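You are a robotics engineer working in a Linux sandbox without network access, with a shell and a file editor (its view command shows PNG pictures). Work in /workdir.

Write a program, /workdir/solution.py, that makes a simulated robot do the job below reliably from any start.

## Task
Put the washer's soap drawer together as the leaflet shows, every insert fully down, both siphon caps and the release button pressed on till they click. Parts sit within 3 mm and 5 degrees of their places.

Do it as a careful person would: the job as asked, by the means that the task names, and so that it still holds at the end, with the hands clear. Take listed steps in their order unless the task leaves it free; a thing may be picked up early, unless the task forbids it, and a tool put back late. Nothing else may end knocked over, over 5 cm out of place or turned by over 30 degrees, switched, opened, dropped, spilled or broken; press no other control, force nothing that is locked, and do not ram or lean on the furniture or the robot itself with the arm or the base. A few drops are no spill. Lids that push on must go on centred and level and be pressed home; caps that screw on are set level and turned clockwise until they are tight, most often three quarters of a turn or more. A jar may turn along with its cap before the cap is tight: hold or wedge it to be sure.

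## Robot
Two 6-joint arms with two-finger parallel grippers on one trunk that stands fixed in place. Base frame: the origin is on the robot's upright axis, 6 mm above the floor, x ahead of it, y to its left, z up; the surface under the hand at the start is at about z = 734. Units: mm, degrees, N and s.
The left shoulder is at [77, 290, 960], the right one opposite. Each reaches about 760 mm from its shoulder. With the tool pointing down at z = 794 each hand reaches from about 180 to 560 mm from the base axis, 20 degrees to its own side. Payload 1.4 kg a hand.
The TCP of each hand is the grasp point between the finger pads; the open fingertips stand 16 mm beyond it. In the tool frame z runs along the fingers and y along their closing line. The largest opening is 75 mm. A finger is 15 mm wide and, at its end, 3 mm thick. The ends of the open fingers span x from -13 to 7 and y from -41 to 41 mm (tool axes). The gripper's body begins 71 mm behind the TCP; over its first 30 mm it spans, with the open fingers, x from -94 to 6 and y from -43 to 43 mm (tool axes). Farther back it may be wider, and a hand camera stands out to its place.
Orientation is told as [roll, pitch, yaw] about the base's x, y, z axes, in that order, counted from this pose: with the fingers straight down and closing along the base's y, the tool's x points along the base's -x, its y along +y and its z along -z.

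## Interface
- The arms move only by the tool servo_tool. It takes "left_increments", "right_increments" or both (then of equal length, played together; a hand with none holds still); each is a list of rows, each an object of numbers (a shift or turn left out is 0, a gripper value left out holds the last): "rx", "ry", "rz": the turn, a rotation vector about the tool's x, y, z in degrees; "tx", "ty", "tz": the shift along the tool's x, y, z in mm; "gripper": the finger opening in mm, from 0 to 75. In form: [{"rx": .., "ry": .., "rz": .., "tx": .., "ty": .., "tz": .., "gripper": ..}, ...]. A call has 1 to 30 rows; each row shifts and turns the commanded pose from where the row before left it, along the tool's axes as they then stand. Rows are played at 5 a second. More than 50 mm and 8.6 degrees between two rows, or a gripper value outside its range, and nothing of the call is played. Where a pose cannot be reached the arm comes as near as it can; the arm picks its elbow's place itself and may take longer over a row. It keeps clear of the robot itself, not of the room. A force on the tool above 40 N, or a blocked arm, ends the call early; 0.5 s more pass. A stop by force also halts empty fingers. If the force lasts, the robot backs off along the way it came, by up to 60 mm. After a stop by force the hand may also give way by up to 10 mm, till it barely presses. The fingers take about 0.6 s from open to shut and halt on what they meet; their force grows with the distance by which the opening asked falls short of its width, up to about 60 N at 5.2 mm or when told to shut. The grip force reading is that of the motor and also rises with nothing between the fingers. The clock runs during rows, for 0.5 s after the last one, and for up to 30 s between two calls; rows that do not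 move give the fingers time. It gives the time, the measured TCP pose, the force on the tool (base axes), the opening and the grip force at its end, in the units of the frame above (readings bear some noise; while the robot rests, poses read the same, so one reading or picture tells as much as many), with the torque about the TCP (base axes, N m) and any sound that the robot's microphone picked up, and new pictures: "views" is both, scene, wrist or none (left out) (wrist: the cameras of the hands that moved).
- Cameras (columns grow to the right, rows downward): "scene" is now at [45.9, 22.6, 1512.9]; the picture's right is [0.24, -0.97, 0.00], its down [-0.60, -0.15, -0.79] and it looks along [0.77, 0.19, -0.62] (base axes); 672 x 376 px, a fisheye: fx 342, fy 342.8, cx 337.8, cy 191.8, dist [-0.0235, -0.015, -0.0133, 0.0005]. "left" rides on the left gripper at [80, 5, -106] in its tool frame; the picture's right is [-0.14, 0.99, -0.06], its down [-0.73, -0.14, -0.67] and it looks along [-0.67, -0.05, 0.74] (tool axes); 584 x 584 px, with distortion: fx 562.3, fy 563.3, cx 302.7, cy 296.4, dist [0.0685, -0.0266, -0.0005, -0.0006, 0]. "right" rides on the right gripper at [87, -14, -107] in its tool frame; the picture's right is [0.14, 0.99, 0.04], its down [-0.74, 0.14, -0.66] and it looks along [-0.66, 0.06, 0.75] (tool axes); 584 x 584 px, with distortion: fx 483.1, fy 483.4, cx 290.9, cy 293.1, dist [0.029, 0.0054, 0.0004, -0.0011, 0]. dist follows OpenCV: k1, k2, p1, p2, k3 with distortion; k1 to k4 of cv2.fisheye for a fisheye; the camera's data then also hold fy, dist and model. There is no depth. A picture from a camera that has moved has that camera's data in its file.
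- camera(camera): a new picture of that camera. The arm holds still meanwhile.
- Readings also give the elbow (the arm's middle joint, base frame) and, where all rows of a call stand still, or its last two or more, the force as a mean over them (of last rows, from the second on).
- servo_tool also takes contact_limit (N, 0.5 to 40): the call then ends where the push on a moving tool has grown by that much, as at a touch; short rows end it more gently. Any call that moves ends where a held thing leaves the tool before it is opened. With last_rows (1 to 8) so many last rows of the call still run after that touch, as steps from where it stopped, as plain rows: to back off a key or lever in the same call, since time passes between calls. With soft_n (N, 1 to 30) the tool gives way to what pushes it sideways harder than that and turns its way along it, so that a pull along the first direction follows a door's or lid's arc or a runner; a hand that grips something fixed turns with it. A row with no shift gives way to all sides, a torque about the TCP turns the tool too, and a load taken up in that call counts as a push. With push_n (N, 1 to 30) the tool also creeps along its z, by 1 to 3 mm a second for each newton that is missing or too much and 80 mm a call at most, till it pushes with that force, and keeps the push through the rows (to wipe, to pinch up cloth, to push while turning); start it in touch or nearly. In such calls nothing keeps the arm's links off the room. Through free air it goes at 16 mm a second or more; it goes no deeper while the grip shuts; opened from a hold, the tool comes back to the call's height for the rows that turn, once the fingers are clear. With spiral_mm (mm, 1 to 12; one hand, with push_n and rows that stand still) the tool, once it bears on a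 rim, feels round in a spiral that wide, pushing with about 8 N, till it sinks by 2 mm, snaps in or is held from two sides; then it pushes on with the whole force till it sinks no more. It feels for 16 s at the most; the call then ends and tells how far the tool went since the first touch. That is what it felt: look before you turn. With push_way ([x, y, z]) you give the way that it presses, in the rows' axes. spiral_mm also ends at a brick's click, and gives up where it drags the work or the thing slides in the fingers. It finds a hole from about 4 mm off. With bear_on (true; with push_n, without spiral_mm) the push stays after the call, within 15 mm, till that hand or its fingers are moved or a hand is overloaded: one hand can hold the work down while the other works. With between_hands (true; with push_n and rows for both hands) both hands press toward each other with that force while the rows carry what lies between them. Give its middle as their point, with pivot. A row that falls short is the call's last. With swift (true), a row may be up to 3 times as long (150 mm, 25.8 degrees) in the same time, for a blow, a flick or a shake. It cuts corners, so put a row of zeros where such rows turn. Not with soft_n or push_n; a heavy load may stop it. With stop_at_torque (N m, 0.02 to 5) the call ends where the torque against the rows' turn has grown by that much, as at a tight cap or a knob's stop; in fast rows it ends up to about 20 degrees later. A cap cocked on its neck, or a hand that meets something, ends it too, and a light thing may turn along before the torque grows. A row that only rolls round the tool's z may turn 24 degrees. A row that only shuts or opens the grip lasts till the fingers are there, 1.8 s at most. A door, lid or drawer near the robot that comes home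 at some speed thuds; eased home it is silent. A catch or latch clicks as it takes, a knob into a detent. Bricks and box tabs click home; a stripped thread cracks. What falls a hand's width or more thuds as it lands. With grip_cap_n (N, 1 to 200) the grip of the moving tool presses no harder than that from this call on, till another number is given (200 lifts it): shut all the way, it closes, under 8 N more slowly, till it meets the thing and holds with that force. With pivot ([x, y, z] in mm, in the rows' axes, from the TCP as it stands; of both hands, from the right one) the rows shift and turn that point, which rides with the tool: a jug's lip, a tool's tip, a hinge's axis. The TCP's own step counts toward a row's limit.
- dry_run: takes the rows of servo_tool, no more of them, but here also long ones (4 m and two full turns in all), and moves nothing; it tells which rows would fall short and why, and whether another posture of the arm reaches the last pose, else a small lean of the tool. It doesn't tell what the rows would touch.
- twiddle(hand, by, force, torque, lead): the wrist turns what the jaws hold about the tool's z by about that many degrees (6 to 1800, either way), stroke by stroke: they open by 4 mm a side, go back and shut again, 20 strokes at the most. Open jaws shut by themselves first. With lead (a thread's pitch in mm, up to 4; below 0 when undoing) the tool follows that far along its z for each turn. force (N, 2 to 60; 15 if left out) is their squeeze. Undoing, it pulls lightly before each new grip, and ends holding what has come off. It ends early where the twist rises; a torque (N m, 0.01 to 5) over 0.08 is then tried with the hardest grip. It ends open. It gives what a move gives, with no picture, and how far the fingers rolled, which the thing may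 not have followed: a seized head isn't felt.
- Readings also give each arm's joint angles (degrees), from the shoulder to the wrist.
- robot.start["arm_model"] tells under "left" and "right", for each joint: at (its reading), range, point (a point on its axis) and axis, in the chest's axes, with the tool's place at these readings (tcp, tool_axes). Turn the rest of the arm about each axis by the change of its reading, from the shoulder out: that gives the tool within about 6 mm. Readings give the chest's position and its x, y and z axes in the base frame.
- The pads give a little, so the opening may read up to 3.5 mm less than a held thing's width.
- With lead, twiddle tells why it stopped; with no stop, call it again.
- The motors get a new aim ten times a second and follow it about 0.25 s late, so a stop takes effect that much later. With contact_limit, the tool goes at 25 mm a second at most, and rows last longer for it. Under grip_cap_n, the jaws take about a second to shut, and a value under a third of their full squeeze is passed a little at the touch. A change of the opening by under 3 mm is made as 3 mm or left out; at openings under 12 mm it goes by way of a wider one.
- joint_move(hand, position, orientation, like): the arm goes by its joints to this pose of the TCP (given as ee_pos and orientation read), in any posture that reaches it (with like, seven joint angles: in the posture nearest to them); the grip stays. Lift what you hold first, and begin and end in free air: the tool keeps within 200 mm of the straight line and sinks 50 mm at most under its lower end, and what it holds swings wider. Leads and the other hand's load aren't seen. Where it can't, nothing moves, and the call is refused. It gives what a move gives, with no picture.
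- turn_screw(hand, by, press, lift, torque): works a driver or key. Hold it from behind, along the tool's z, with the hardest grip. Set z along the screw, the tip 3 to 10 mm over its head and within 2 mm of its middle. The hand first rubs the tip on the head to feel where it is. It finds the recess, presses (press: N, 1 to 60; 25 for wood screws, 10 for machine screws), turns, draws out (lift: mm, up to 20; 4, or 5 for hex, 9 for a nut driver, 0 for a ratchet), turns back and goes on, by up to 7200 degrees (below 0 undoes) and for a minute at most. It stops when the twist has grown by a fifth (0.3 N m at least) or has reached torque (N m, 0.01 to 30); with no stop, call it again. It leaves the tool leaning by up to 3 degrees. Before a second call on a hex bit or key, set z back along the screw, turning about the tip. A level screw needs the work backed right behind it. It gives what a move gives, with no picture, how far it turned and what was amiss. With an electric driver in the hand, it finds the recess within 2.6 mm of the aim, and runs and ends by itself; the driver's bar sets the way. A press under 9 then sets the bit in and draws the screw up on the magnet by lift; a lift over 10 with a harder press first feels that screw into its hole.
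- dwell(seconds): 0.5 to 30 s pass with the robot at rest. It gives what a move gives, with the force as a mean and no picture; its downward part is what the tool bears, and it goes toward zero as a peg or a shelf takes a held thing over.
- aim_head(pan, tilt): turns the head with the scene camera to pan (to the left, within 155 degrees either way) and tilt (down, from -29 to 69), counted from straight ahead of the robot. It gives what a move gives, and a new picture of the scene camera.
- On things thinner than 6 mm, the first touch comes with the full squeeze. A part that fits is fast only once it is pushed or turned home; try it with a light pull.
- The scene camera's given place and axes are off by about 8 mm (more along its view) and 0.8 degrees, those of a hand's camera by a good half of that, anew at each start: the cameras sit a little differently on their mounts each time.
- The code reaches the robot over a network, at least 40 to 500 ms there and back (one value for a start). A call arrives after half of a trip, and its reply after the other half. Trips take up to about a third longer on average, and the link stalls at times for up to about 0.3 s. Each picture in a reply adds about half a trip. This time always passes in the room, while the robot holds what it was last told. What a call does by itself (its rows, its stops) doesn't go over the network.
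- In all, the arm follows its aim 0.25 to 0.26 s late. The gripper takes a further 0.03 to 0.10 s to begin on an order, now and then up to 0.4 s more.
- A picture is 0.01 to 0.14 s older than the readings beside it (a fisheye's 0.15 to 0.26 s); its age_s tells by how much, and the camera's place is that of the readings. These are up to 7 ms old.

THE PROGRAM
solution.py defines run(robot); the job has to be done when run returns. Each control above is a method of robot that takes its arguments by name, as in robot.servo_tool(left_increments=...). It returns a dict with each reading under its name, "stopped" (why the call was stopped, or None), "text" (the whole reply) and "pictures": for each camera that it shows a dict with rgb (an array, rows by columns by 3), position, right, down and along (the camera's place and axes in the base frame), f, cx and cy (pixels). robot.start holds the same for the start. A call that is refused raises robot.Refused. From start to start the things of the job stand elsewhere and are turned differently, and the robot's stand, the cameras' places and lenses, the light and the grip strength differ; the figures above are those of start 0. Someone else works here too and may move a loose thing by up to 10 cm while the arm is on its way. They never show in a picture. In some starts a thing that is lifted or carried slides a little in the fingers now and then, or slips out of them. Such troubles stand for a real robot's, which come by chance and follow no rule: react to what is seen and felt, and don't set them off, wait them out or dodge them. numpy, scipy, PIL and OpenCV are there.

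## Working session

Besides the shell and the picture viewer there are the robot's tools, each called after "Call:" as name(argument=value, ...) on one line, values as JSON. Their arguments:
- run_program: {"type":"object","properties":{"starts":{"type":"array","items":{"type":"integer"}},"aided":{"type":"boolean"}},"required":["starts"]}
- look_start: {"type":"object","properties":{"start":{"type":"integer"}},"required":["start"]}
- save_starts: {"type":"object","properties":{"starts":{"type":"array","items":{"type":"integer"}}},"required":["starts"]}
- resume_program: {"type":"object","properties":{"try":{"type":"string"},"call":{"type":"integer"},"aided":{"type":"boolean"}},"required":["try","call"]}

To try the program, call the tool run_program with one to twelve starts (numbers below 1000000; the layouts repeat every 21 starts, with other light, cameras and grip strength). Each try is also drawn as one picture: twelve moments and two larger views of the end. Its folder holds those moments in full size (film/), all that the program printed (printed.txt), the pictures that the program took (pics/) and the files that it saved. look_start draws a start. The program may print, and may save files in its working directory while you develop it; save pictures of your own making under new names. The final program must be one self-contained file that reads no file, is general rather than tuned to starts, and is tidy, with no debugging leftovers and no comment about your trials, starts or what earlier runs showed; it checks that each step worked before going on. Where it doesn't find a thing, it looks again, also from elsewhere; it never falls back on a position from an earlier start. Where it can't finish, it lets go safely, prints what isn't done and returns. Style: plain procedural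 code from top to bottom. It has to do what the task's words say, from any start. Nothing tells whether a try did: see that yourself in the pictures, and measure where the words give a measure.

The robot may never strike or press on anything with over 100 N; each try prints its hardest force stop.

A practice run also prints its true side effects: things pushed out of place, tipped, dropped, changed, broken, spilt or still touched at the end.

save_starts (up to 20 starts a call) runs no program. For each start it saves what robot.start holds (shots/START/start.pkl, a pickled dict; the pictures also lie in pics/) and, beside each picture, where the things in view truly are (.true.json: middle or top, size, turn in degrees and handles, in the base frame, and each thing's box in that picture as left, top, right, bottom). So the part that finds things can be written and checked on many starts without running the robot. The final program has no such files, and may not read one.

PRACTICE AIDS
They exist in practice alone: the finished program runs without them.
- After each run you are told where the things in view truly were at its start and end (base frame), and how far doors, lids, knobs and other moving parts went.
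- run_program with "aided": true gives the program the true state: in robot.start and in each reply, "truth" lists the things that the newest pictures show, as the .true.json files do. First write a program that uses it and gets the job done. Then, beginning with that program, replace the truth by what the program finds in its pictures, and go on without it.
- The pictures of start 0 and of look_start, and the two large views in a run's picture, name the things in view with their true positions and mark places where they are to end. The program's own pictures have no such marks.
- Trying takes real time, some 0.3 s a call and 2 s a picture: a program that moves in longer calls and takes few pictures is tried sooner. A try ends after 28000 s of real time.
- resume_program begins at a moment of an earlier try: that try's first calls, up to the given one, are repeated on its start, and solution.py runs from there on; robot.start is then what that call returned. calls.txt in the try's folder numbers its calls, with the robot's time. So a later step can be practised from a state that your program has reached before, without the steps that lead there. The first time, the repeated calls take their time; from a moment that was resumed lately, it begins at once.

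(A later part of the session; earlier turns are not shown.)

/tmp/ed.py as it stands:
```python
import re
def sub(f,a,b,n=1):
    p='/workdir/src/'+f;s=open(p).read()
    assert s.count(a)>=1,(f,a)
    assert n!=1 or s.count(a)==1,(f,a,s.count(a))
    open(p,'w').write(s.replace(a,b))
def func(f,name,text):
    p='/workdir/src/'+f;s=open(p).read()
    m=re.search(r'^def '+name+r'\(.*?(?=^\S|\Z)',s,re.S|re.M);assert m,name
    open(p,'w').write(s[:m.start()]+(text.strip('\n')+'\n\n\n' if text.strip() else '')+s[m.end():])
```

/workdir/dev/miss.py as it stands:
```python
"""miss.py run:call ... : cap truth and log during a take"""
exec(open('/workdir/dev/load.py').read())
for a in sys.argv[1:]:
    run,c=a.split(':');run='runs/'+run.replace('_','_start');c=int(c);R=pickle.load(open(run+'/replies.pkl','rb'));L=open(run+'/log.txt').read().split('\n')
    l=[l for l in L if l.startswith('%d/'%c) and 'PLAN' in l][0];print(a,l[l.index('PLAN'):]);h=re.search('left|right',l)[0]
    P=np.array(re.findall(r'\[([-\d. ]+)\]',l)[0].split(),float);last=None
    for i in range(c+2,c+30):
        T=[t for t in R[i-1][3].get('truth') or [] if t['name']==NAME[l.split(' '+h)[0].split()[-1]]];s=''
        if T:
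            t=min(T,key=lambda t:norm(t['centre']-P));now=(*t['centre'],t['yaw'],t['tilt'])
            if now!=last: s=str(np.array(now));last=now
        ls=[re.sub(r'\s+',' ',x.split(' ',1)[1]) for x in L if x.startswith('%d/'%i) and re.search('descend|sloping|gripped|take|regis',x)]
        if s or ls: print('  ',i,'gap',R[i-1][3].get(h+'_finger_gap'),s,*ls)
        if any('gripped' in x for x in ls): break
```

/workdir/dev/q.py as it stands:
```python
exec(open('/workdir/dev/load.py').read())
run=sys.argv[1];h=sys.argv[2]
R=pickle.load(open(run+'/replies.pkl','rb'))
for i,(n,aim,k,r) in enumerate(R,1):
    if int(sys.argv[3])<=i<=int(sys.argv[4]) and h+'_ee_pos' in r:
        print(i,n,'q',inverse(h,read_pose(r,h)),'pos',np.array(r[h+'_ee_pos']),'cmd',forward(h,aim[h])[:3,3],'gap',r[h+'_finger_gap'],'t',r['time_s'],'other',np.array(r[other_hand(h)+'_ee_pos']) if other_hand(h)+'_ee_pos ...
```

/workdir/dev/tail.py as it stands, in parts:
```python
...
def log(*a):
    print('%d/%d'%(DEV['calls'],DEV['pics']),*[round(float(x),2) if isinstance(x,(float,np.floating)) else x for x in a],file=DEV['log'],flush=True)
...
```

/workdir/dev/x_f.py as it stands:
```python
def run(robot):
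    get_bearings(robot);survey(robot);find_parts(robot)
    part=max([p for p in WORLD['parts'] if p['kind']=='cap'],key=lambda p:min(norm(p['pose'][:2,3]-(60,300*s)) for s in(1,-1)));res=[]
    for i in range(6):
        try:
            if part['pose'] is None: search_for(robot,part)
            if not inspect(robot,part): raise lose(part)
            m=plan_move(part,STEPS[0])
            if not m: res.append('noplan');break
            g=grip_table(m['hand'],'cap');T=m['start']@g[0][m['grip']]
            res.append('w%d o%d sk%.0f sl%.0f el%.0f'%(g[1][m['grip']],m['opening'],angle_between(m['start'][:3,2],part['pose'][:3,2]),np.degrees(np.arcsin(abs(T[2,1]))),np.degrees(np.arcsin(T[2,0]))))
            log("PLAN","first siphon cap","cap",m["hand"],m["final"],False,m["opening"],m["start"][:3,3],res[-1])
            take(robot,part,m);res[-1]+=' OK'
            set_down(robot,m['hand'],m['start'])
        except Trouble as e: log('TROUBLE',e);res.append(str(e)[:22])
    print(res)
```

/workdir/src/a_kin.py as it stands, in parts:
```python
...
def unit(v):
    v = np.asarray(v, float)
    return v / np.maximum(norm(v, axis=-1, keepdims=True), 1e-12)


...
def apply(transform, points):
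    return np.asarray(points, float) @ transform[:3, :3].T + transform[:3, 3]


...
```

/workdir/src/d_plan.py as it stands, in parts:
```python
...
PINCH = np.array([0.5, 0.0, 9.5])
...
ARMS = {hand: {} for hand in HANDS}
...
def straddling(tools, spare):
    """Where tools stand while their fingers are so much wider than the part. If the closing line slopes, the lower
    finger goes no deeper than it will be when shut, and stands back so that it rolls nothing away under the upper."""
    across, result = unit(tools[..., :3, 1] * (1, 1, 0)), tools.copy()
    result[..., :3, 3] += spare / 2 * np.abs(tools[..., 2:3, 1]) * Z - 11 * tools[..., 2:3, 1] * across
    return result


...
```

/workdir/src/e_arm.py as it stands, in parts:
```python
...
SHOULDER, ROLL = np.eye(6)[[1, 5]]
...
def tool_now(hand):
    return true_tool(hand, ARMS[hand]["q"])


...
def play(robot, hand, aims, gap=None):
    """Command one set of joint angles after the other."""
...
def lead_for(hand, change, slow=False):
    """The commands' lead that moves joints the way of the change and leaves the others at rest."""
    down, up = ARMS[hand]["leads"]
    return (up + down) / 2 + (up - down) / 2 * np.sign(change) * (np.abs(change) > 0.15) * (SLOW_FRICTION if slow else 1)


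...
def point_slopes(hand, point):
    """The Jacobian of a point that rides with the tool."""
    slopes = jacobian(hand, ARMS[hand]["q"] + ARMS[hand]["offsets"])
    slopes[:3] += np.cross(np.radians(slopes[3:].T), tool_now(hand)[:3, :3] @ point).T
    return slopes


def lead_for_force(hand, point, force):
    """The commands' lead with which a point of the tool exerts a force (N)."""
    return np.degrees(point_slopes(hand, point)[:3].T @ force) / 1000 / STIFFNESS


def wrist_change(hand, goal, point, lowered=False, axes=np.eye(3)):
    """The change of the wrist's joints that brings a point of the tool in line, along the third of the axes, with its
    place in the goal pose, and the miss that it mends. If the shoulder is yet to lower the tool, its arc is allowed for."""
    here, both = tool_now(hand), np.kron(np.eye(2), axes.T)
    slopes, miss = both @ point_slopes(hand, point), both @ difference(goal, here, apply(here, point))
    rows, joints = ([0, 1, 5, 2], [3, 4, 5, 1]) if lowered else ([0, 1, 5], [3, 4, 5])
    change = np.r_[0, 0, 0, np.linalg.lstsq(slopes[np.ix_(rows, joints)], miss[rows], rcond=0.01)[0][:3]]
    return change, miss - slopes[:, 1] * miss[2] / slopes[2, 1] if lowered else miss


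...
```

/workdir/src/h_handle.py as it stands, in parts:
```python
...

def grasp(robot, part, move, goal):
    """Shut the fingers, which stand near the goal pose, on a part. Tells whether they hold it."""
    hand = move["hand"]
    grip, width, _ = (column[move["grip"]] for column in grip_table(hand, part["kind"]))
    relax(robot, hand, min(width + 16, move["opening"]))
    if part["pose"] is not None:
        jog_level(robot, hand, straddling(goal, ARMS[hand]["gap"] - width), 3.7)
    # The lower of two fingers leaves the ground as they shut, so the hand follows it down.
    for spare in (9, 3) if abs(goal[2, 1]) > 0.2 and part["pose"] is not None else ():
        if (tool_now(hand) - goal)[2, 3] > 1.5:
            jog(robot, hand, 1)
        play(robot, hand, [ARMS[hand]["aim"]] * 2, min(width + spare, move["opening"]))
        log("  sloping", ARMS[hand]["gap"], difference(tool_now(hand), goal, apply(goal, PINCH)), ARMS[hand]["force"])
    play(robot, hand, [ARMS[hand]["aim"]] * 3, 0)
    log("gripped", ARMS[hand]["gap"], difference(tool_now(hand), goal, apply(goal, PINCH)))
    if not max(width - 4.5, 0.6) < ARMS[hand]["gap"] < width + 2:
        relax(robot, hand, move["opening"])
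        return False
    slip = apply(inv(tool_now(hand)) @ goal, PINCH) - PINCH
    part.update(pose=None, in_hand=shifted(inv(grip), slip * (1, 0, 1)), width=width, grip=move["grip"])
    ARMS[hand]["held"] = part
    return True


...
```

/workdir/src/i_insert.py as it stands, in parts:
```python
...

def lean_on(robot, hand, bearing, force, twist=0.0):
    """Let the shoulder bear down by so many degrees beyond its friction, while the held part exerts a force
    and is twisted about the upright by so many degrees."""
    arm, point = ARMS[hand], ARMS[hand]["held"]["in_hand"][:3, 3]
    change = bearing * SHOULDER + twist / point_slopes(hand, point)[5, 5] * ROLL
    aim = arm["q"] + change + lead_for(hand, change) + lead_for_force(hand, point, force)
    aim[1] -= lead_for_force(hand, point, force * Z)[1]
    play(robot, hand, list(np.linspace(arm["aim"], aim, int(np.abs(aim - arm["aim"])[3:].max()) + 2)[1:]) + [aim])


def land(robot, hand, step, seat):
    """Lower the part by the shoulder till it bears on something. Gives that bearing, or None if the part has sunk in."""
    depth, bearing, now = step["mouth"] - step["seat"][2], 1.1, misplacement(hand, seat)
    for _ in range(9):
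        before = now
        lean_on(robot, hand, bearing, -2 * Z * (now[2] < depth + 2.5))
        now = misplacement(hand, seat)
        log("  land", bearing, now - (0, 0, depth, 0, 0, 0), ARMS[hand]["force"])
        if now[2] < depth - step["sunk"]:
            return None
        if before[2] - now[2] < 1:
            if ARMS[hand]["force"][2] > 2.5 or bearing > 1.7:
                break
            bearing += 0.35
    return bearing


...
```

```bash
cd /workdir && sed -i 's/for i in range(c+2,c+30)/for i in range(c+2,min(c+30,len(R)))/' dev/miss.py; A=$(for d in runs/035_start60{31,47,68}; do awk -v r=${d##*start} '/PLAN/{split($1,a,"/");c=a[1]} /TROUBLE/{if(c!="")print "035_" r ":" c; c=""}' $d/log.txt; done); python dev/miss.py $A | sed 's/registered[^t]*take/take/; s/first siphon cap cap//' | grep -v "None   registered" | cut -c1-140;  python dev/q.py runs/035_start6031 left 104 113 | cut -c1-118
```

```text
035_6031:93 PLAN  left False False 42.0 [658.  181.  758.1] w16 o42 sk0 sl25 el-9
   95 gap None [652. 216. 759. 169.  89.]  take cap 0.7 123 [-0.4 3.8 0.3 0.1 -0. 1.1]
   98 gap 41.4   descend [-0.6 -2.4 4.4] 2.63
   109 gap 24.4   sloping 24.4 [-7.3 -0.5 6. 1.7 0.2 -0.1] [-4.9 1.1 3.1]
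   111 gap 19.6 [652. 216. 759. 168.  89.]  sloping 19.6 [-5.4 -1.4 6.7 1.5 -0.3 -0.1] [-2.3 0.7 1.3]
   112 gap 0.0 [699. 194. 747.  -5.  90.]
   113 gap 0.0 [699. 194. 747.  -3.  89.]
   121 gap 27.7 [747. 190. 748.  -5.  90.]
   122 gap None [750. 189. 747.  -4.  89.]  take cap 0.0 123 [ 0. 0. 0. -0. -0. 0.]
035_6031:120 PLAN  left False False 28.0 [699.6 160.3 746.3] w16 o28 sk28 sl25 el-31
   122 gap None [750. 189. 747.  -4.  89.]  take cap 0.0 123 [ 0. 0. 0. -0. -0. 0.]
   123 gap 27.7 [750. 189. 747.  -2.  89.]
035_6047:31 PLAN  left False False 42.0 [697.9  84.5 745.4] w16 o42 sk28 sl30 el-38
   33 gap None [ 691.   96.  748. -148.   89.]  take cap 0.62 98 [-0.9 -0.3 0.4 0.1 0.1 0.6]
   36 gap 41.9   descend [ 0.8 -1. 7.3] 3.53
   47 gap 24.8   sloping 24.8 [-6.9 0.3 8. 0.3 0.5 0.2] [-6.2 1.5 4.6]
   49 gap 19.1 [ 691.   96.  748. -149.   89.]  sloping 19.1 [-6.5 0.3 8.1 0.2 0.3 0.2] [-3.6 0.2 2.8]
   50 gap 0.0 [710.  95. 748. 174.  89.] gripped 0.0 [-4.4 -2.3 9. -0.3 -0.2 -0.4]
035_6047:58 PLAN  left False False 42.0 [717.   83.5 745.5] w16 o42 sk14 sl30 el-42
   60 gap None [710.  95. 748. 174.  89.]  take cap 0.61 97 [-0.1 0.1 -0.2 -0.1 0. 0.2]
   63 gap 41.9   descend [ 0.7 -1.6 6.4] 3.92
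   69 gap 24.8   sloping 24.8 [-7.4 -2.6 8.4 0.3 0.5 -0.6] [-7.1 2.2 4.1]
   71 gap 19.1 [711.  95. 748. 174.  89.]  sloping 19.1 [-7.2 -2.9 8.4 0.2 0.4 -0.6] [-7. 1.6 4.3]
   72 gap 0.0 [ 813.  117.  749. -154.   89.]
   73 gap 0.0 [ 813.  117.  749. -154.   90.]
035_6068:55 PLAN  left False False 42.0 [699.9  79.6 753.9] w16 o42 sk0 sl30 el-42
   57 gap None [ 692.   93.  756. -178.   89.]  take cap 0.67 90 [-1.3 0.4 -0.9 0.1 0. 1.8]
   60 gap 41.6   descend [1.5 0. 5.8] 4.32
   69 gap 24.4   sloping 24.4 [-7.5 0.2 7.9 0. 0.9 0.1] [-8. 1.6 3.6]
   71 gap 19.5   sloping 19.5 [-7.6 -0.1 7.8 0. 0.9 -0. ] [-4.2 0.4 2.8]
   72 gap 0.0 [730.  93. 756.   2.  89.] gripped 0.0 [-5. -1.7 8.7 -0.7 0.2 -0.5]
035_6068:89 PLAN  left False False 42.0 [737.4  80.9 754.3] w16 o42 sk14 sl35 el-39
   91 gap None [729.  92. 756.   2.  89.]  take cap 0.67 97 [-1.6 -0.7 0.8 0. 0. 1. ]
   96 gap 42.0   descend [1.9 3.5 5.1] 2.79
   106 gap 25.0   sloping 25.0 [-6.4 -0.5 6.7 -2. 0.8 0.1] [-9. 2.2 5.2]
   109 gap 18.9   sloping 18.9 [-5.7 -0.7 6.1 -2.1 0.5 0.1] [-4.4 1.3 2.8]
   110 gap 0.0 [808. 120. 756.  54.  89.] gripped 0.0 [-6.3 -1.6 0.5 -2.2 0.6 -0.3]
104 servo_tool q [-6.4 65.7 54.6 37.5  9.5 82.4] pos [644.3 219.1 767.2] cmd [639.4 220.  749.9] gap 32.5 t 266.0 othe
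105 servo_tool q [-6.4 65.7 54.8 37.3  9.5 82.4] pos [644.  218.6 766.9] cmd [638.  220.1 746. ] gap 32.5 t 267.2 othe
106 servo_tool q [-6.4 65.8 54.6 37.5  9.5 82.4] pos [643.9 219.  766.7] cmd [635.9 220.4 740.6] gap 32.5 t 268.4 othe
107 servo_tool q [-6.4 65.7 54.8 37.3  9.5 82.4] pos [644.  218.6 766.8] cmd [637.4 219.6 747.7] gap 32.5 t 269.6 othe
108 servo_tool q [-6.4 65.7 54.8 37.3  9.5 82.3] pos [644.  218.9 766.5] cmd [635.9 219.8 743.8] gap 32.5 t 270.8 othe
109 servo_tool q [-6.4 65.9 54.7 37.4  9.5 82.4] pos [643.5 218.8 765.1] cmd [635.9 219.8 743.8] gap 24.4 t 272.4 othe
110 servo_tool q [-6.4 65.9 54.6 37.4  9.5 82.4] pos [643.5 218.5 765.2] cmd [636.9 219.4 746.1] gap 24.4 t 273.6 othe
111 servo_tool q [-6.4 66.  54.6 36.9  9.4 82.5] pos [645.4 218.  765.6] cmd [636.9 219.4 746.1] gap 19.6 t 275.0 othe
112 servo_tool q [-6.3 65.3 54.8 36.3  9.1 82.8] pos [649.3 217.7 772.6] cmd [636.9 219.4 746.1] gap 0.0 t 276.1 other
113 servo_tool q [-6.5 61.4 47.4 48.2  9.2 82.7] pos [648.  216.4 836.5] cmd [653.3 217.1 865.9] gap 0.0 t 279.4 other
```

```bash
cd /workdir && python - <<'EOF'
exec(open('dev/ed.py').read())
import re
s=open('src/i_insert.py').read();a=s.index('def lean_on');b=s.index('def land(');open('src/i_insert.py','w').write(s[:a]+s[b:])
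sub('e_arm.py','def wrist_change(','''def lean_on(robot, hand, bearing, force, twist=0.0):
    """Let the shoulder bear down by so many degrees beyond its friction, while the fingers or what they hold
    exert a force and are twisted about the upright by so many degrees."""
    arm = ARMS[hand]
    point = arm["held"]["in_hand"][:3, 3] if arm["held"] else PINCH
    change = bearing * SHOULDER + twist / point_slopes(hand, point)[5, 5] * ROLL
    aim = arm["q"] + change + lead_for(hand, change) + lead_for_force(hand, point, force)
    aim[1] -= lead_for_force(hand, point, force * Z)[1]
    play(robot, hand, list(np.linspace(arm["aim"], aim, int(np.abs(aim - arm["aim"])[3:].max()) + 2)[1:]) + [aim])


def wrist_change(''')
sub('d_plan.py','- 11 * tools','- 13 * tools')
sub('h_handle.py','''def grasp(robot''','''def scoop(robot, hand, goal, gap):
    """Narrow fingers whose closing line slopes, and slide them down and forward till the part lies deep between them."""
    upward, miss = goal[:3, 1] * np.sign(goal[2, 1]), apply(tool_now(hand) - goal, PINCH)
    play(robot, hand, [ARMS[hand]["aim"]] * 2, gap)
    for force in range(1, 8):
        lean_on(robot, hand, 1.5 * (miss[2] > 2), force * unit(upward * (1, 1, 0)))
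        miss = apply(tool_now(hand) - goal, PINCH)
        log("  sloping", force, miss, miss @ upward, ARMS[hand]["force"])
        if miss @ upward > 1:
            break


def grasp(robot''')
s=open('src/h_handle.py').read();a=s.index('    # The lower of two fingers leaves');b=s.index('    play(robot, hand, [ARMS[hand]["aim"]] * 3, 0)')
open('src/h_handle.py','w').write(s[:a]+'''        if abs(goal[2, 1]) > 0.15:
            scoop(robot, hand, goal, width + 5)
'''+s[b:])
EOF
python build.py dev/x_f.py && python -c "import solution"
```

```text
2277 lines
```

Call:
run_program(starts=[6031,6052,6056,6026,6047,6068], aided=true)

```text
start 6031: the program ran to its end; ended at 463 s after 208 calls; force stops 0; side effects: none; picture: runs/036_start6031/film.png
truly, at the start (base frame, mm): grey divider middle [482.0, 218.0, 783.0], turned 96.0 degrees; green liquid gate middle [572.0, 171.0, 783.0], turned 78.0 degrees; yellow strainer middle [409.0, -362.0, 783.0], turned 179.0 degrees; blue grille middle [500.0, -276.0, 763.0], turned 2.0 degrees; front panel middle [494.0, 264.0, 785.0], turned 101.0 degrees; blue siphon cap middle [661.0, 224.0, 760.0], turned 101.0 degrees; blue siphon cap middle [646.0, -205.0, 754.0], turned 8.0 degrees; orange release button middle [359.0, -307.0, 749.0], turned 92.0 degrees; soap drawer middle [484.0, -35.0, 776.0], turned -96.0 degrees; drawer work board middle [525.0, -28.0, 753.0], turned -96.0 degrees
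truly, at the end (base frame, mm): grey divider middle [482.0, 217.0, 783.0], turned 96.0 degrees; green liquid gate middle [572.0, 171.0, 783.0], turned 78.0 degrees; yellow strainer middle [409.0, -362.0, 783.0], turned 179.0 degrees; blue grille middle [500.0, -276.0, 763.0], turned 2.0 degrees; front panel middle [494.0, 264.0, 785.0], turned 101.0 degrees; blue siphon cap middle [652.0, 202.0, 759.0], turned -41.0 degrees; orange release button middle [359.0, -307.0, 749.0], turned 92.0 degrees; drawer work board middle [525.0, -28.0, 753.0], turned -96.0 degrees; soap drawer middle [484.0, -35.0, 776.0], turned -96.0 degrees; soap drawer leaflet middle [776.0, -135.0, 872.0], turned -98.0 degrees
['w16 o42 sk0 sl25 el-4 OK', 'w16 o42 sk0 sl25 el-9 OK', 'w16 o42 sk0 sl25 el-14 OK', 'w16 o42 sk0 sl25 el-14 OK', 'w16 o42 sk0 sl20 el-23 OK', 'w16 o42 sk0 sl20 el-28 OK']
calls 208 pics 31 sim 463 real 580 wait 378 mem 242

start 6052: the program ran to its end; ended at 352 s after 168 calls; force stops 0; side effects: none; picture: runs/036_start6052/film.png
truly, at the start (base frame, mm): grey divider middle [482.0, 218.0, 776.0], turned 96.0 degrees; green liquid gate middle [572.0, 171.0, 776.0], turned 78.0 degrees; yellow strainer middle [409.0, -362.0, 776.0], turned 179.0 degrees; blue grille middle [500.0, -276.0, 756.0], turned 2.0 degrees; front panel middle [494.0, 264.0, 778.0], turned 101.0 degrees; blue siphon cap middle [661.0, 224.0, 753.0], turned 101.0 degrees; blue siphon cap middle [646.0, -205.0, 747.0], turned 8.0 degrees; orange release button middle [359.0, -307.0, 743.0], turned 92.0 degrees; soap drawer middle [484.0, -35.0, 769.0], turned -96.0 degrees; drawer work board middle [525.0, -28.0, 746.0], turned -96.0 degrees
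truly, at the end (base frame, mm): grey divider middle [482.0, 217.0, 776.0], turned 96.0 degrees; green liquid gate middle [572.0, 171.0, 776.0], turned 78.0 degrees; yellow strainer middle [409.0, -362.0, 776.0], turned 179.0 degrees; blue grille middle [500.0, -276.0, 756.0], turned 2.0 degrees; front panel middle [494.0, 264.0, 778.0], turned 101.0 degrees; blue siphon cap middle [771.0, 219.0, 741.0], turned 16.0 degrees; orange release button middle [359.0, -307.0, 743.0], turned 92.0 degrees; drawer work board middle [525.0, -28.0, 746.0], turned -96.0 degrees; soap drawer middle [484.0, -35.0, 769.0], turned -96.0 degrees
['w16 o42 sk0 sl25 el-0 OK', 'w16 o42 sk0 sl25 el-5 OK', 'w16 o42 sk0 sl25 el-5 OK', 'w16 o42 sk0 sl25 el-5', 'the fingers missed the', 'w16 o42 sk28 sl25 el-44', 'the fingers missed the', 'noplan']
calls 168 pics 28 sim 352 real 454 wait 255 mem 243

start 6056: the program ran to its end; ended at 510 s after 215 calls; force stops 0; side effects: none; picture: runs/036_start6056/film.png
truly, at the start (base frame, mm): grey divider middle [500.0, 60.0, 789.0], turned -84.0 degrees; green liquid gate middle [620.0, 56.0, 789.0], turned 75.0 degrees; yellow strainer middle [416.0, -393.0, 789.0], turned 28.0 degrees; blue grille middle [603.0, -509.0, 769.0], turned -6.0 degrees; front panel middle [594.0, 153.0, 791.0], turned 61.0 degrees; blue siphon cap middle [527.0, -531.0, 766.0], turned -179.0 degrees; orange release button middle [415.0, -452.0, 765.0], turned 21.0 degrees
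truly, at the end (base frame, mm): grey divider middle [500.0, 60.0, 789.0], turned -84.0 degrees; green liquid gate middle [620.0, 56.0, 789.0], turned 75.0 degrees; blue grille middle [603.0, -509.0, 769.0], turned -6.0 degrees; front panel middle [594.0, 153.0, 791.0], turned 61.0 degrees; blue siphon cap middle [703.0, -181.0, 754.0], turned 39.0 degrees; soap drawer leaflet middle [834.0, -243.0, 878.0], turned -99.0 degrees; drawer work board middle [556.0, -183.0, 759.0], turned -96.0 degrees; soap drawer middle [515.0, -190.0, 782.0], turned -96.0 degrees
['w16 o42 sk0 sl30 el-22 OK', 'w16 o42 sk0 sl30 el-21 OK', 'w16 o42 sk0 sl30 el-21 OK', 'w16 o42 sk0 sl25 el-31 OK', 'w16 o34 sk0 sl25 el-31 OK', 'w16 o34 sk0 sl25 el-23 OK']
calls 215 pics 32 sim 509 real 569 wait 350 mem 242

start 6026: the program ran to its end; ended at 452 s after 195 calls; force stops 0; side effects: none; picture: runs/036_start6026/film.png
truly, at the start (base frame, mm): grey divider middle [468.0, 116.0, 776.0], turned 101.0 degrees; green liquid gate middle [560.0, 136.0, 776.0], turned 92.0 degrees; yellow strainer middle [382.0, -417.0, 770.0], turned 126.0 degrees; blue grille middle [549.0, -414.0, 757.0], turned 105.0 degrees; front panel middle [563.0, 199.0, 778.0], turned -81.0 degrees; blue siphon cap middle [691.0, 96.0, 741.0], turned -148.0 degrees; blue siphon cap middle [615.0, -258.0, 753.0], turned 131.0 degrees; orange release button middle [395.0, -220.0, 740.0], turned 180.0 degrees; soap drawer middle [488.0, -98.0, 769.0], turned -88.0 degrees; drawer work board middle [527.0, -85.0, 746.0], turned -88.0 degrees
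truly, at the end (base frame, mm): green liquid gate middle [560.0, 136.0, 776.0], turned 92.0 degrees; yellow strainer middle [382.0, -417.0, 770.0], turned 126.0 degrees; blue grille middle [549.0, -414.0, 757.0], turned 105.0 degrees; front panel middle [563.0, 199.0, 778.0], turned -81.0 degrees; blue siphon cap middle [722.0, 81.0, 741.0], turned -21.0 degrees; orange release button middle [395.0, -220.0, 740.0], turned 180.0 degrees; soap drawer leaflet middle [832.0, -130.0, 866.0], turned -88.0 degrees; drawer work board middle [527.0, -85.0, 746.0], turned -88.0 degrees; soap drawer middle [488.0, -98.0, 769.0], turned -88.0 degrees
['w16 o42 sk28 sl30 el-38 OK', 'w16 o42 sk0 sl30 el4 OK', 'w16 o42 sk0 sl30 el-42 OK', 'w16 o42 sk14 sl30 el-42 OK', 'w16 o42 sk14 sl30 el-42 OK', 'w16 o42 sk14 sl35 el-39 OK']
calls 195 pics 31 sim 452 real 505 wait 307 mem 242

start 6047: the program ran to its end; ended at 398 s after 201 calls; force stops 0; side effects: none; picture: runs/036_start6047/film.png
truly, at the start (base frame, mm): grey divider middle [468.0, 116.0, 784.0], turned 101.0 degrees; green liquid gate middle [560.0, 136.0, 784.0], turned 92.0 degrees; yellow strainer middle [382.0, -417.0, 777.0], turned 126.0 degrees; blue grille middle [549.0, -414.0, 764.0], turned 105.0 degrees; front panel middle [563.0, 199.0, 786.0], turned -81.0 degrees; blue siphon cap middle [691.0, 96.0, 748.0], turned -148.0 degrees; blue siphon cap middle [615.0, -258.0, 761.0], turned 131.0 degrees; orange release button middle [395.0, -220.0, 748.0], turned 180.0 degrees; soap drawer middle [488.0, -98.0, 777.0], turned -88.0 degrees; drawer work board middle [527.0, -85.0, 754.0], turned -88.0 degrees
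truly, at the end (base frame, mm): green liquid gate middle [560.0, 136.0, 784.0], turned 92.0 degrees; yellow strainer middle [382.0, -417.0, 777.0], turned 126.0 degrees; blue grille middle [549.0, -414.0, 764.0], turned 105.0 degrees; front panel middle [563.0, 199.0, 786.0], turned -81.0 degrees; blue siphon cap middle [761.0, 110.0, 748.0], turned 20.0 degrees; blue siphon cap middle [615.0, -258.0, 761.0], turned 131.0 degrees; orange release button middle [395.0, -220.0, 748.0], turned 180.0 degrees; soap drawer leaflet middle [822.0, -126.0, 873.0], turned -86.0 degrees; drawer work board middle [527.0, -85.0, 754.0], turned -88.0 degrees; soap drawer middle [488.0, -98.0, 777.0], turned -88.0 degrees
['w16 o42 sk28 sl30 el-38', 'the fingers missed the', 'w16 o42 sk14 sl35 el-39 OK', 'w16 o42 sk0 sl35 el-42 OK', 'w16 o42 sk0 sl35 el-42 OK', 'w16 o42 sk0 sl35 el-42 OK', 'w16 o42 sk0 sl35 el-42 OK']
calls 201 pics 31 sim 398 real 466 wait 271 mem 242

start 6068: the program ran to its end; ended at 497 s after 209 calls; force stops 0; side effects: none; picture: runs/036_start6068/film.png
truly, at the start (base frame, mm): grey divider middle [468.0, 116.0, 791.0], turned 101.0 degrees; green liquid gate middle [560.0, 136.0, 791.0], turned 92.0 degrees; yellow strainer middle [382.0, -417.0, 785.0], turned 126.0 degrees; blue grille middle [549.0, -414.0, 772.0], turned 105.0 degrees; front panel middle [563.0, 199.0, 793.0], turned -81.0 degrees; blue siphon cap middle [691.0, 96.0, 756.0], turned -148.0 degrees; orange release button middle [395.0, -220.0, 755.0], turned 180.0 degrees; soap drawer middle [488.0, -98.0, 784.0], turned -88.0 degrees; drawer work board middle [527.0, -85.0, 761.0], turned -88.0 degrees
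truly, at the end (base frame, mm): green liquid gate middle [560.0, 136.0, 791.0], turned 92.0 degrees; yellow strainer middle [382.0, -417.0, 785.0], turned 126.0 degrees; blue grille middle [549.0, -414.0, 772.0], turned 105.0 degrees; front panel middle [563.0, 199.0, 793.0], turned -81.0 degrees; blue siphon cap middle [694.0, 79.0, 756.0], turned -174.0 degrees; blue siphon cap middle [615.0, -258.0, 768.0], turned 131.0 degrees; orange release button middle [395.0, -220.0, 755.0], turned 180.0 degrees; soap drawer leaflet middle [822.0, -126.0, 881.0], turned -86.0 degrees; drawer work board middle [527.0, -85.0, 761.0], turned -88.0 degrees; soap drawer middle [488.0, -98.0, 784.0], turned -88.0 degrees
['w16 o42 sk28 sl30 el-38 OK', 'w16 o42 sk0 sl30 el-42 OK', 'w16 o42 sk0 sl30 el-38 OK', 'w16 o42 sk0 sl35 el-35 OK', 'w16 o42 sk14 sl30 el-42 OK', 'w16 o42 sk14 sl30 el-42 OK']
calls 209 pics 31 sim 497 real 530 wait 334 mem 243
```

```bash
cd /workdir && ls && wc -l src/*.py && ls runs | tail -30
```

```text
build.py
dev
final_029.py
pics
runs
shots
solution.py
src
start0
survey.py
   116 src/a_kin.py
   279 src/b_vision.py
    98 src/c_things.py
   313 src/d_plan.py
   286 src/e_arm.py
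   269 src/f_look.py
   334 src/g_find.py
   207 src/h_handle.py
   223 src/i_insert.py
    86 src/z_run.py
  2211 total
032_start3017
032_start3019
034_start2036
034_start3012
034_start4011
034_start4012
034_start4013
034_start4014
034_start4015
034_start4016
034_start4017
034_start4018
034_start4019
034_start4021
035_start6010
035_start6011
035_start6014
035_start6026
035_start6031
035_start6032
035_start6035
035_start6047
035_start6068
035_start6089
036_start6026
036_start6031
036_start6047
036_start6052
036_start6056
036_start6068
```

```bash
cd /workdir && cat src/h_handle.py
```

```text
# ---------------------------------------------------------------------------
# Taking parts and setting them down
# ---------------------------------------------------------------------------
def lose(part):
    """Note that a part's pose is no longer known."""
    for hand, arm in ARMS.items():
        if arm["held"] is part:
            part["pose"], arm["held"] = tool_now(hand) @ part["in_hand"], None
    part["last"] = np.r_[part["pose"][:2, 3], WORLD["board"][2, 3]]
    part["pose"] = None
    return Trouble(f"the {part['kind']} is not where it should be")


def check_hold(hand):
    part = ARMS[hand]["held"]
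    if ARMS[hand]["gap"] < max(part["width"] / 2 - 1, 0.6):
        raise lose(part)


def lift(robot, hand, height):
    """Lift the held part straight up, unless it holds fast."""
    relax(robot, hand)
    rise(robot, hand, 20, 6)
    log("lift", ARMS[hand]["force"])
    if ARMS[hand]["force"][2] < -8:
        kind = ARMS[hand]["held"]["kind"]
        let_go(robot, hand, 10)
        raise Trouble(f"the {kind} does not come free")
    if height > 25:
        rise(robot, hand, height - 20, 8)
    check_hold(hand)


def jog_level(robot, hand, goal, tolerance=3.0):
    """Jog the fingers to the height that they have in the goal pose, as far as they are free to go. Gives their miss."""
    for jogs_left in range(3, -1, -1):
        miss = apply(tool_now(hand) - goal, PINCH)
        if -2.5 < miss[2] < tolerance or not jogs_left or not jog(robot, hand, np.sign(miss[2])):
            break
    return miss


def descend(robot, hand, goal, tolerance):
    """Lower the open fingers round a part, anew if one comes down on top of it. Tells whether they got there."""
    tips = placed_balls(goal, hand_balls(hand, ARMS[hand]["gap"]))
    floor, aim = max((ground_height(tips[:, :3]) - tips @ (0, 0, 1, -1)).max(), 0), goal
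    for _ in range(3):
        settle(robot, hand, goal, tolerance=tolerance)
        go_straight(robot, hand, aim, 8)
        miss = jog_level(robot, hand, goal)
        log("  descend", miss, floor)
        if miss[2] < floor + 5.5:
            settle(robot, hand, goal, tolerance=1.3, tries=4)
            return True
        rise(robot, hand, 20)
        aim = shifted(aim, miss * (-0.7, -0.7, 0))
    return False


def scoop(robot, hand, goal, gap):
    """Narrow fingers whose closing line slopes, and slide them down and forward till the part lies deep between them."""
    upward, miss = goal[:3, 1] * np.sign(goal[2, 1]), apply(tool_now(hand) - goal, PINCH)
    play(robot, hand, [ARMS[hand]["aim"]] * 2, gap)
    for force in range(1, 8):
        lean_on(robot, hand, 1.5 * (miss[2] > 2), force * unit(upward * (1, 1, 0)))
        miss = apply(tool_now(hand) - goal, PINCH)
        log("  sloping", force, miss, miss @ upward, ARMS[hand]["force"])
        if miss @ upward > 1:
            break


def grasp(robot, part, move, goal):
    """Shut the fingers, which stand near the goal pose, on a part. Tells whether they hold it."""
    hand = move["hand"]
    grip, width, _ = (column[move["grip"]] for column in grip_table(hand, part["kind"]))
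    relax(robot, hand, min(width + 16, move["opening"]))
    if part["pose"] is not None:
        jog_level(robot, hand, straddling(goal, ARMS[hand]["gap"] - width), 3.7)
        if abs(goal[2, 1]) > 0.15:
            scoop(robot, hand, goal, width + 5)
    play(robot, hand, [ARMS[hand]["aim"]] * 3, 0)
    log("gripped", ARMS[hand]["gap"], difference(tool_now(hand), goal, apply(goal, PINCH)))
    if not max(width - 4.5, 0.6) < ARMS[hand]["gap"] < width + 2:
        relax(robot, hand, move["opening"])
        return False
    slip = apply(inv(tool_now(hand)) @ goal, PINCH) - PINCH
    part.update(pose=None, in_hand=shifted(inv(grip), slip * (1, 0, 1)), width=width, grip=move["grip"])
    ARMS[hand]["held"] = part
    return True


def take(robot, part, move):
    """Come over a part, see where it is from there unless it is hidden, grip it and lift it."""
    hand = move["hand"]
    part.setdefault("bad grips", []).append((hand, move["grip"]))
    goal = move["start"] @ grip_table(hand, part["kind"])[0][move["grip"]]
    come_over(robot, hand, within_reach(hand, goal), 30, move["opening"])
    view = registered(hand_view(robot, hand))
    if in_sight(view, apply(part["pose"], KINDS[part["kind"]]["shape"]["filling"]), screens_for(part)).mean() > 0.45:
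        fit = track_lying(part, [view], 0.1)
        log("take", part["kind"], fit["merit"], fit["count"], difference(fit["pose"], part["pose"], fit["pivot"]))
        if fit["merit"] < 0.3:
            raise lose(part)
        goal = nudged(goal, difference(fit["pose"], part["pose"], apply(goal, PINCH)) * (1, 1, 1, 0, 0, 1), apply(goal, PINCH))
    goal, spare = within_reach(hand, goal), move["opening"] - grip_table(hand, part["kind"])[1][move["grip"]]
    if norm((straddling(goal, spare) - tool_now(hand))[:2, 3]) > 5:
        go_straight(robot, hand, shifted(straddling(goal, spare), 30 * Z))
    if not (descend(robot, hand, straddling(goal, spare), spare / 9) and grasp(robot, part, move, goal)):
        rise(robot, hand, 50)
        raise Trouble(f"the fingers missed the {part['kind']}")
    lift(robot, hand, 50)
    part["bad grips"].pop()


def hand_over(robot, part, move):
    """Hold a part out in the air, and take it with the other hand."""
    taker, giver = move["hand"], other_hand(move["hand"])
    grip, width = grip_table(taker, part["kind"])[0][move["grip"]], part["width"]
    travel(robot, giver, joints_for(giver, move["start"] @ inv(part["in_hand"])))
    travel(robot, taker, joints_for(taker, move["start"] @ grip @ STAND_OFF), move["opening"], False)
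    for _ in range(3):
        check_hold(giver)
        see_in_hand(giver, [hand_view(robot, giver)], 7)
        place, view = tool_now(giver) @ part["in_hand"], hand_view(robot, taker)
        fit = track(part, [view], place, trust([1] * 6), shift_grid(10, 1, *view["pose"][:3, :2].T))
        log("offered", fit["merit"], fit["count"], difference(fit["pose"], place, fit["pivot"]))
        if fit["merit"] > 0.4:
            mend(view, place, fit["pose"])
        go_straight(robot, taker, place @ grip @ pose(-30 * Z))
        go_straight(robot, taker, place @ grip, 7)
        settle(robot, taker, place @ grip, tolerance=1.5, axes=tool_now(taker)[:3, :3], tries=4)
        settle(robot, giver, tool_now(taker) @ inv(part["in_hand"] @ grip), apply(part["in_hand"] @ grip, PINCH), 1.5,
               axes=tool_now(giver)[:3, :3], tries=4)
        if grasp(robot, part, move, tool_now(giver) @ part["in_hand"] @ grip):
            ARMS[giver]["held"] = None
            relax(robot, giver, width + 20)
            go_straight(robot, giver, tool_now(giver) @ STAND_OFF)
            travel(robot, giver, parked(giver))
            return
        go_straight(robot, taker, place @ grip @ STAND_OFF)
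    raise Trouble(f"the {part['kind']} could not be passed to the other hand")


def see_in_hand(hand, views, radius):
    """Find how the held part has slid and turned between the fingers' pads. Tells whether it is to be seen there."""
    part, tool = ARMS[hand]["held"], tool_now(hand)
    x, y, z = tool[:3, :3].T
    planned = inv(grip_table(hand, part["kind"])[0][part["grip"]])
    expected = tool @ nudged(planned, difference(part["in_hand"], planned, PINCH) * (1, 0, 1, 0, 1, 0), PINCH)
    fits = []
    for reach, step in ((radius, 1.0), (16, 1.5)):
        # The button is too squat for a small tilt to show.
        tilt = 0.1 if part["kind"] == "button" else reach / 3
        fits.append(track(part, views, expected, trust([reach / 3, 0.1, reach / 3, 0.1, tilt, 0.05], tool[:3, :3]),
                          shift_grid(reach, step, x, z), np.outer(np.arange(-(reach // 2), reach // 2 + 1) * 2.5 * step, y),
                          apply(tool, PINCH)))
        log("in hand", len(views), fits[-1]["merit"], fits[-1]["count"], difference(inv(tool) @ fits[-1]["pose"], planned, PINCH))
        if fits[-1]["merit"] > 0.48:
            break
    fit = fits[-1] if fits[-1]["merit"] > fits[0]["merit"] + 0.04 else fits[0]
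    if fit["merit"] > 0.3:
        part["in_hand"] = inv(tool) @ fit["pose"]
    return fit["merit"] > 0.3


def let_go(robot, hand, spare):
    part = ARMS[hand]["held"]
    relax(robot, hand)
    part["pose"], ARMS[hand]["held"] = tool_now(hand) @ part["in_hand"], None
    play(robot, hand, [ARMS[hand]["aim"]] * 2, part["width"] + 3)
    relax(robot, hand, part["width"] + spare)
    rise(robot, hand, 50, 7)


def set_down(robot, hand, target):
    """Stand or lay the held part on the ground, in about the target pose."""
    part = ARMS[hand]["held"]
    kind = KINDS[part["kind"]]
    come_over(robot, hand, target @ inv(part["in_hand"]), 25)
    check_hold(hand)
    see_in_hand(hand, [registered(hand_view(robot, hand))], 5)
    goal = target @ inv(part["in_hand"])
    go_straight(robot, hand, goal, 5)
    for _ in range(4):
        if not jog(robot, hand, 1):
            break
    log("down", difference(tool_now(hand), goal, apply(goal, PINCH)), ARMS[hand]["force"])
    let_go(robot, hand, 20)
    rotation = levelled(part["kind"], part["pose"])[:3, :3]
    up = rotation[:, np.abs(rotation[2]).argmax()]
    level = turn_onto(up * np.sign(up[2]), Z) @ rotation
    part["pose"] = resting(kind["shape"], apply(part["pose"], kind["shape"]["middle"]), level)


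def put_aside(robot, hand):
    """Set the held part down wherever that is easiest."""
    part = ARMS[hand]["held"]
    check_hold(hand)
    places = np.vstack(stops_for(part, KINDS[part["kind"]]["rests"]))
    slip = grip_table(hand, part["kind"])[0][part["grip"]] @ part["in_hand"]
    costs = grip_costs(hand, part["kind"], places @ inv(slip), obstacles_besides(), 30, 20, 1)[:, part["grip"]]
    costs += 5 * (places[:, 2, 2] < 0.9)
    if not np.isfinite(costs.min()):
        raise Trouble(f"there is no place to set the {part['kind']} down")
    set_down(robot, hand, places[costs.argmin()])
```

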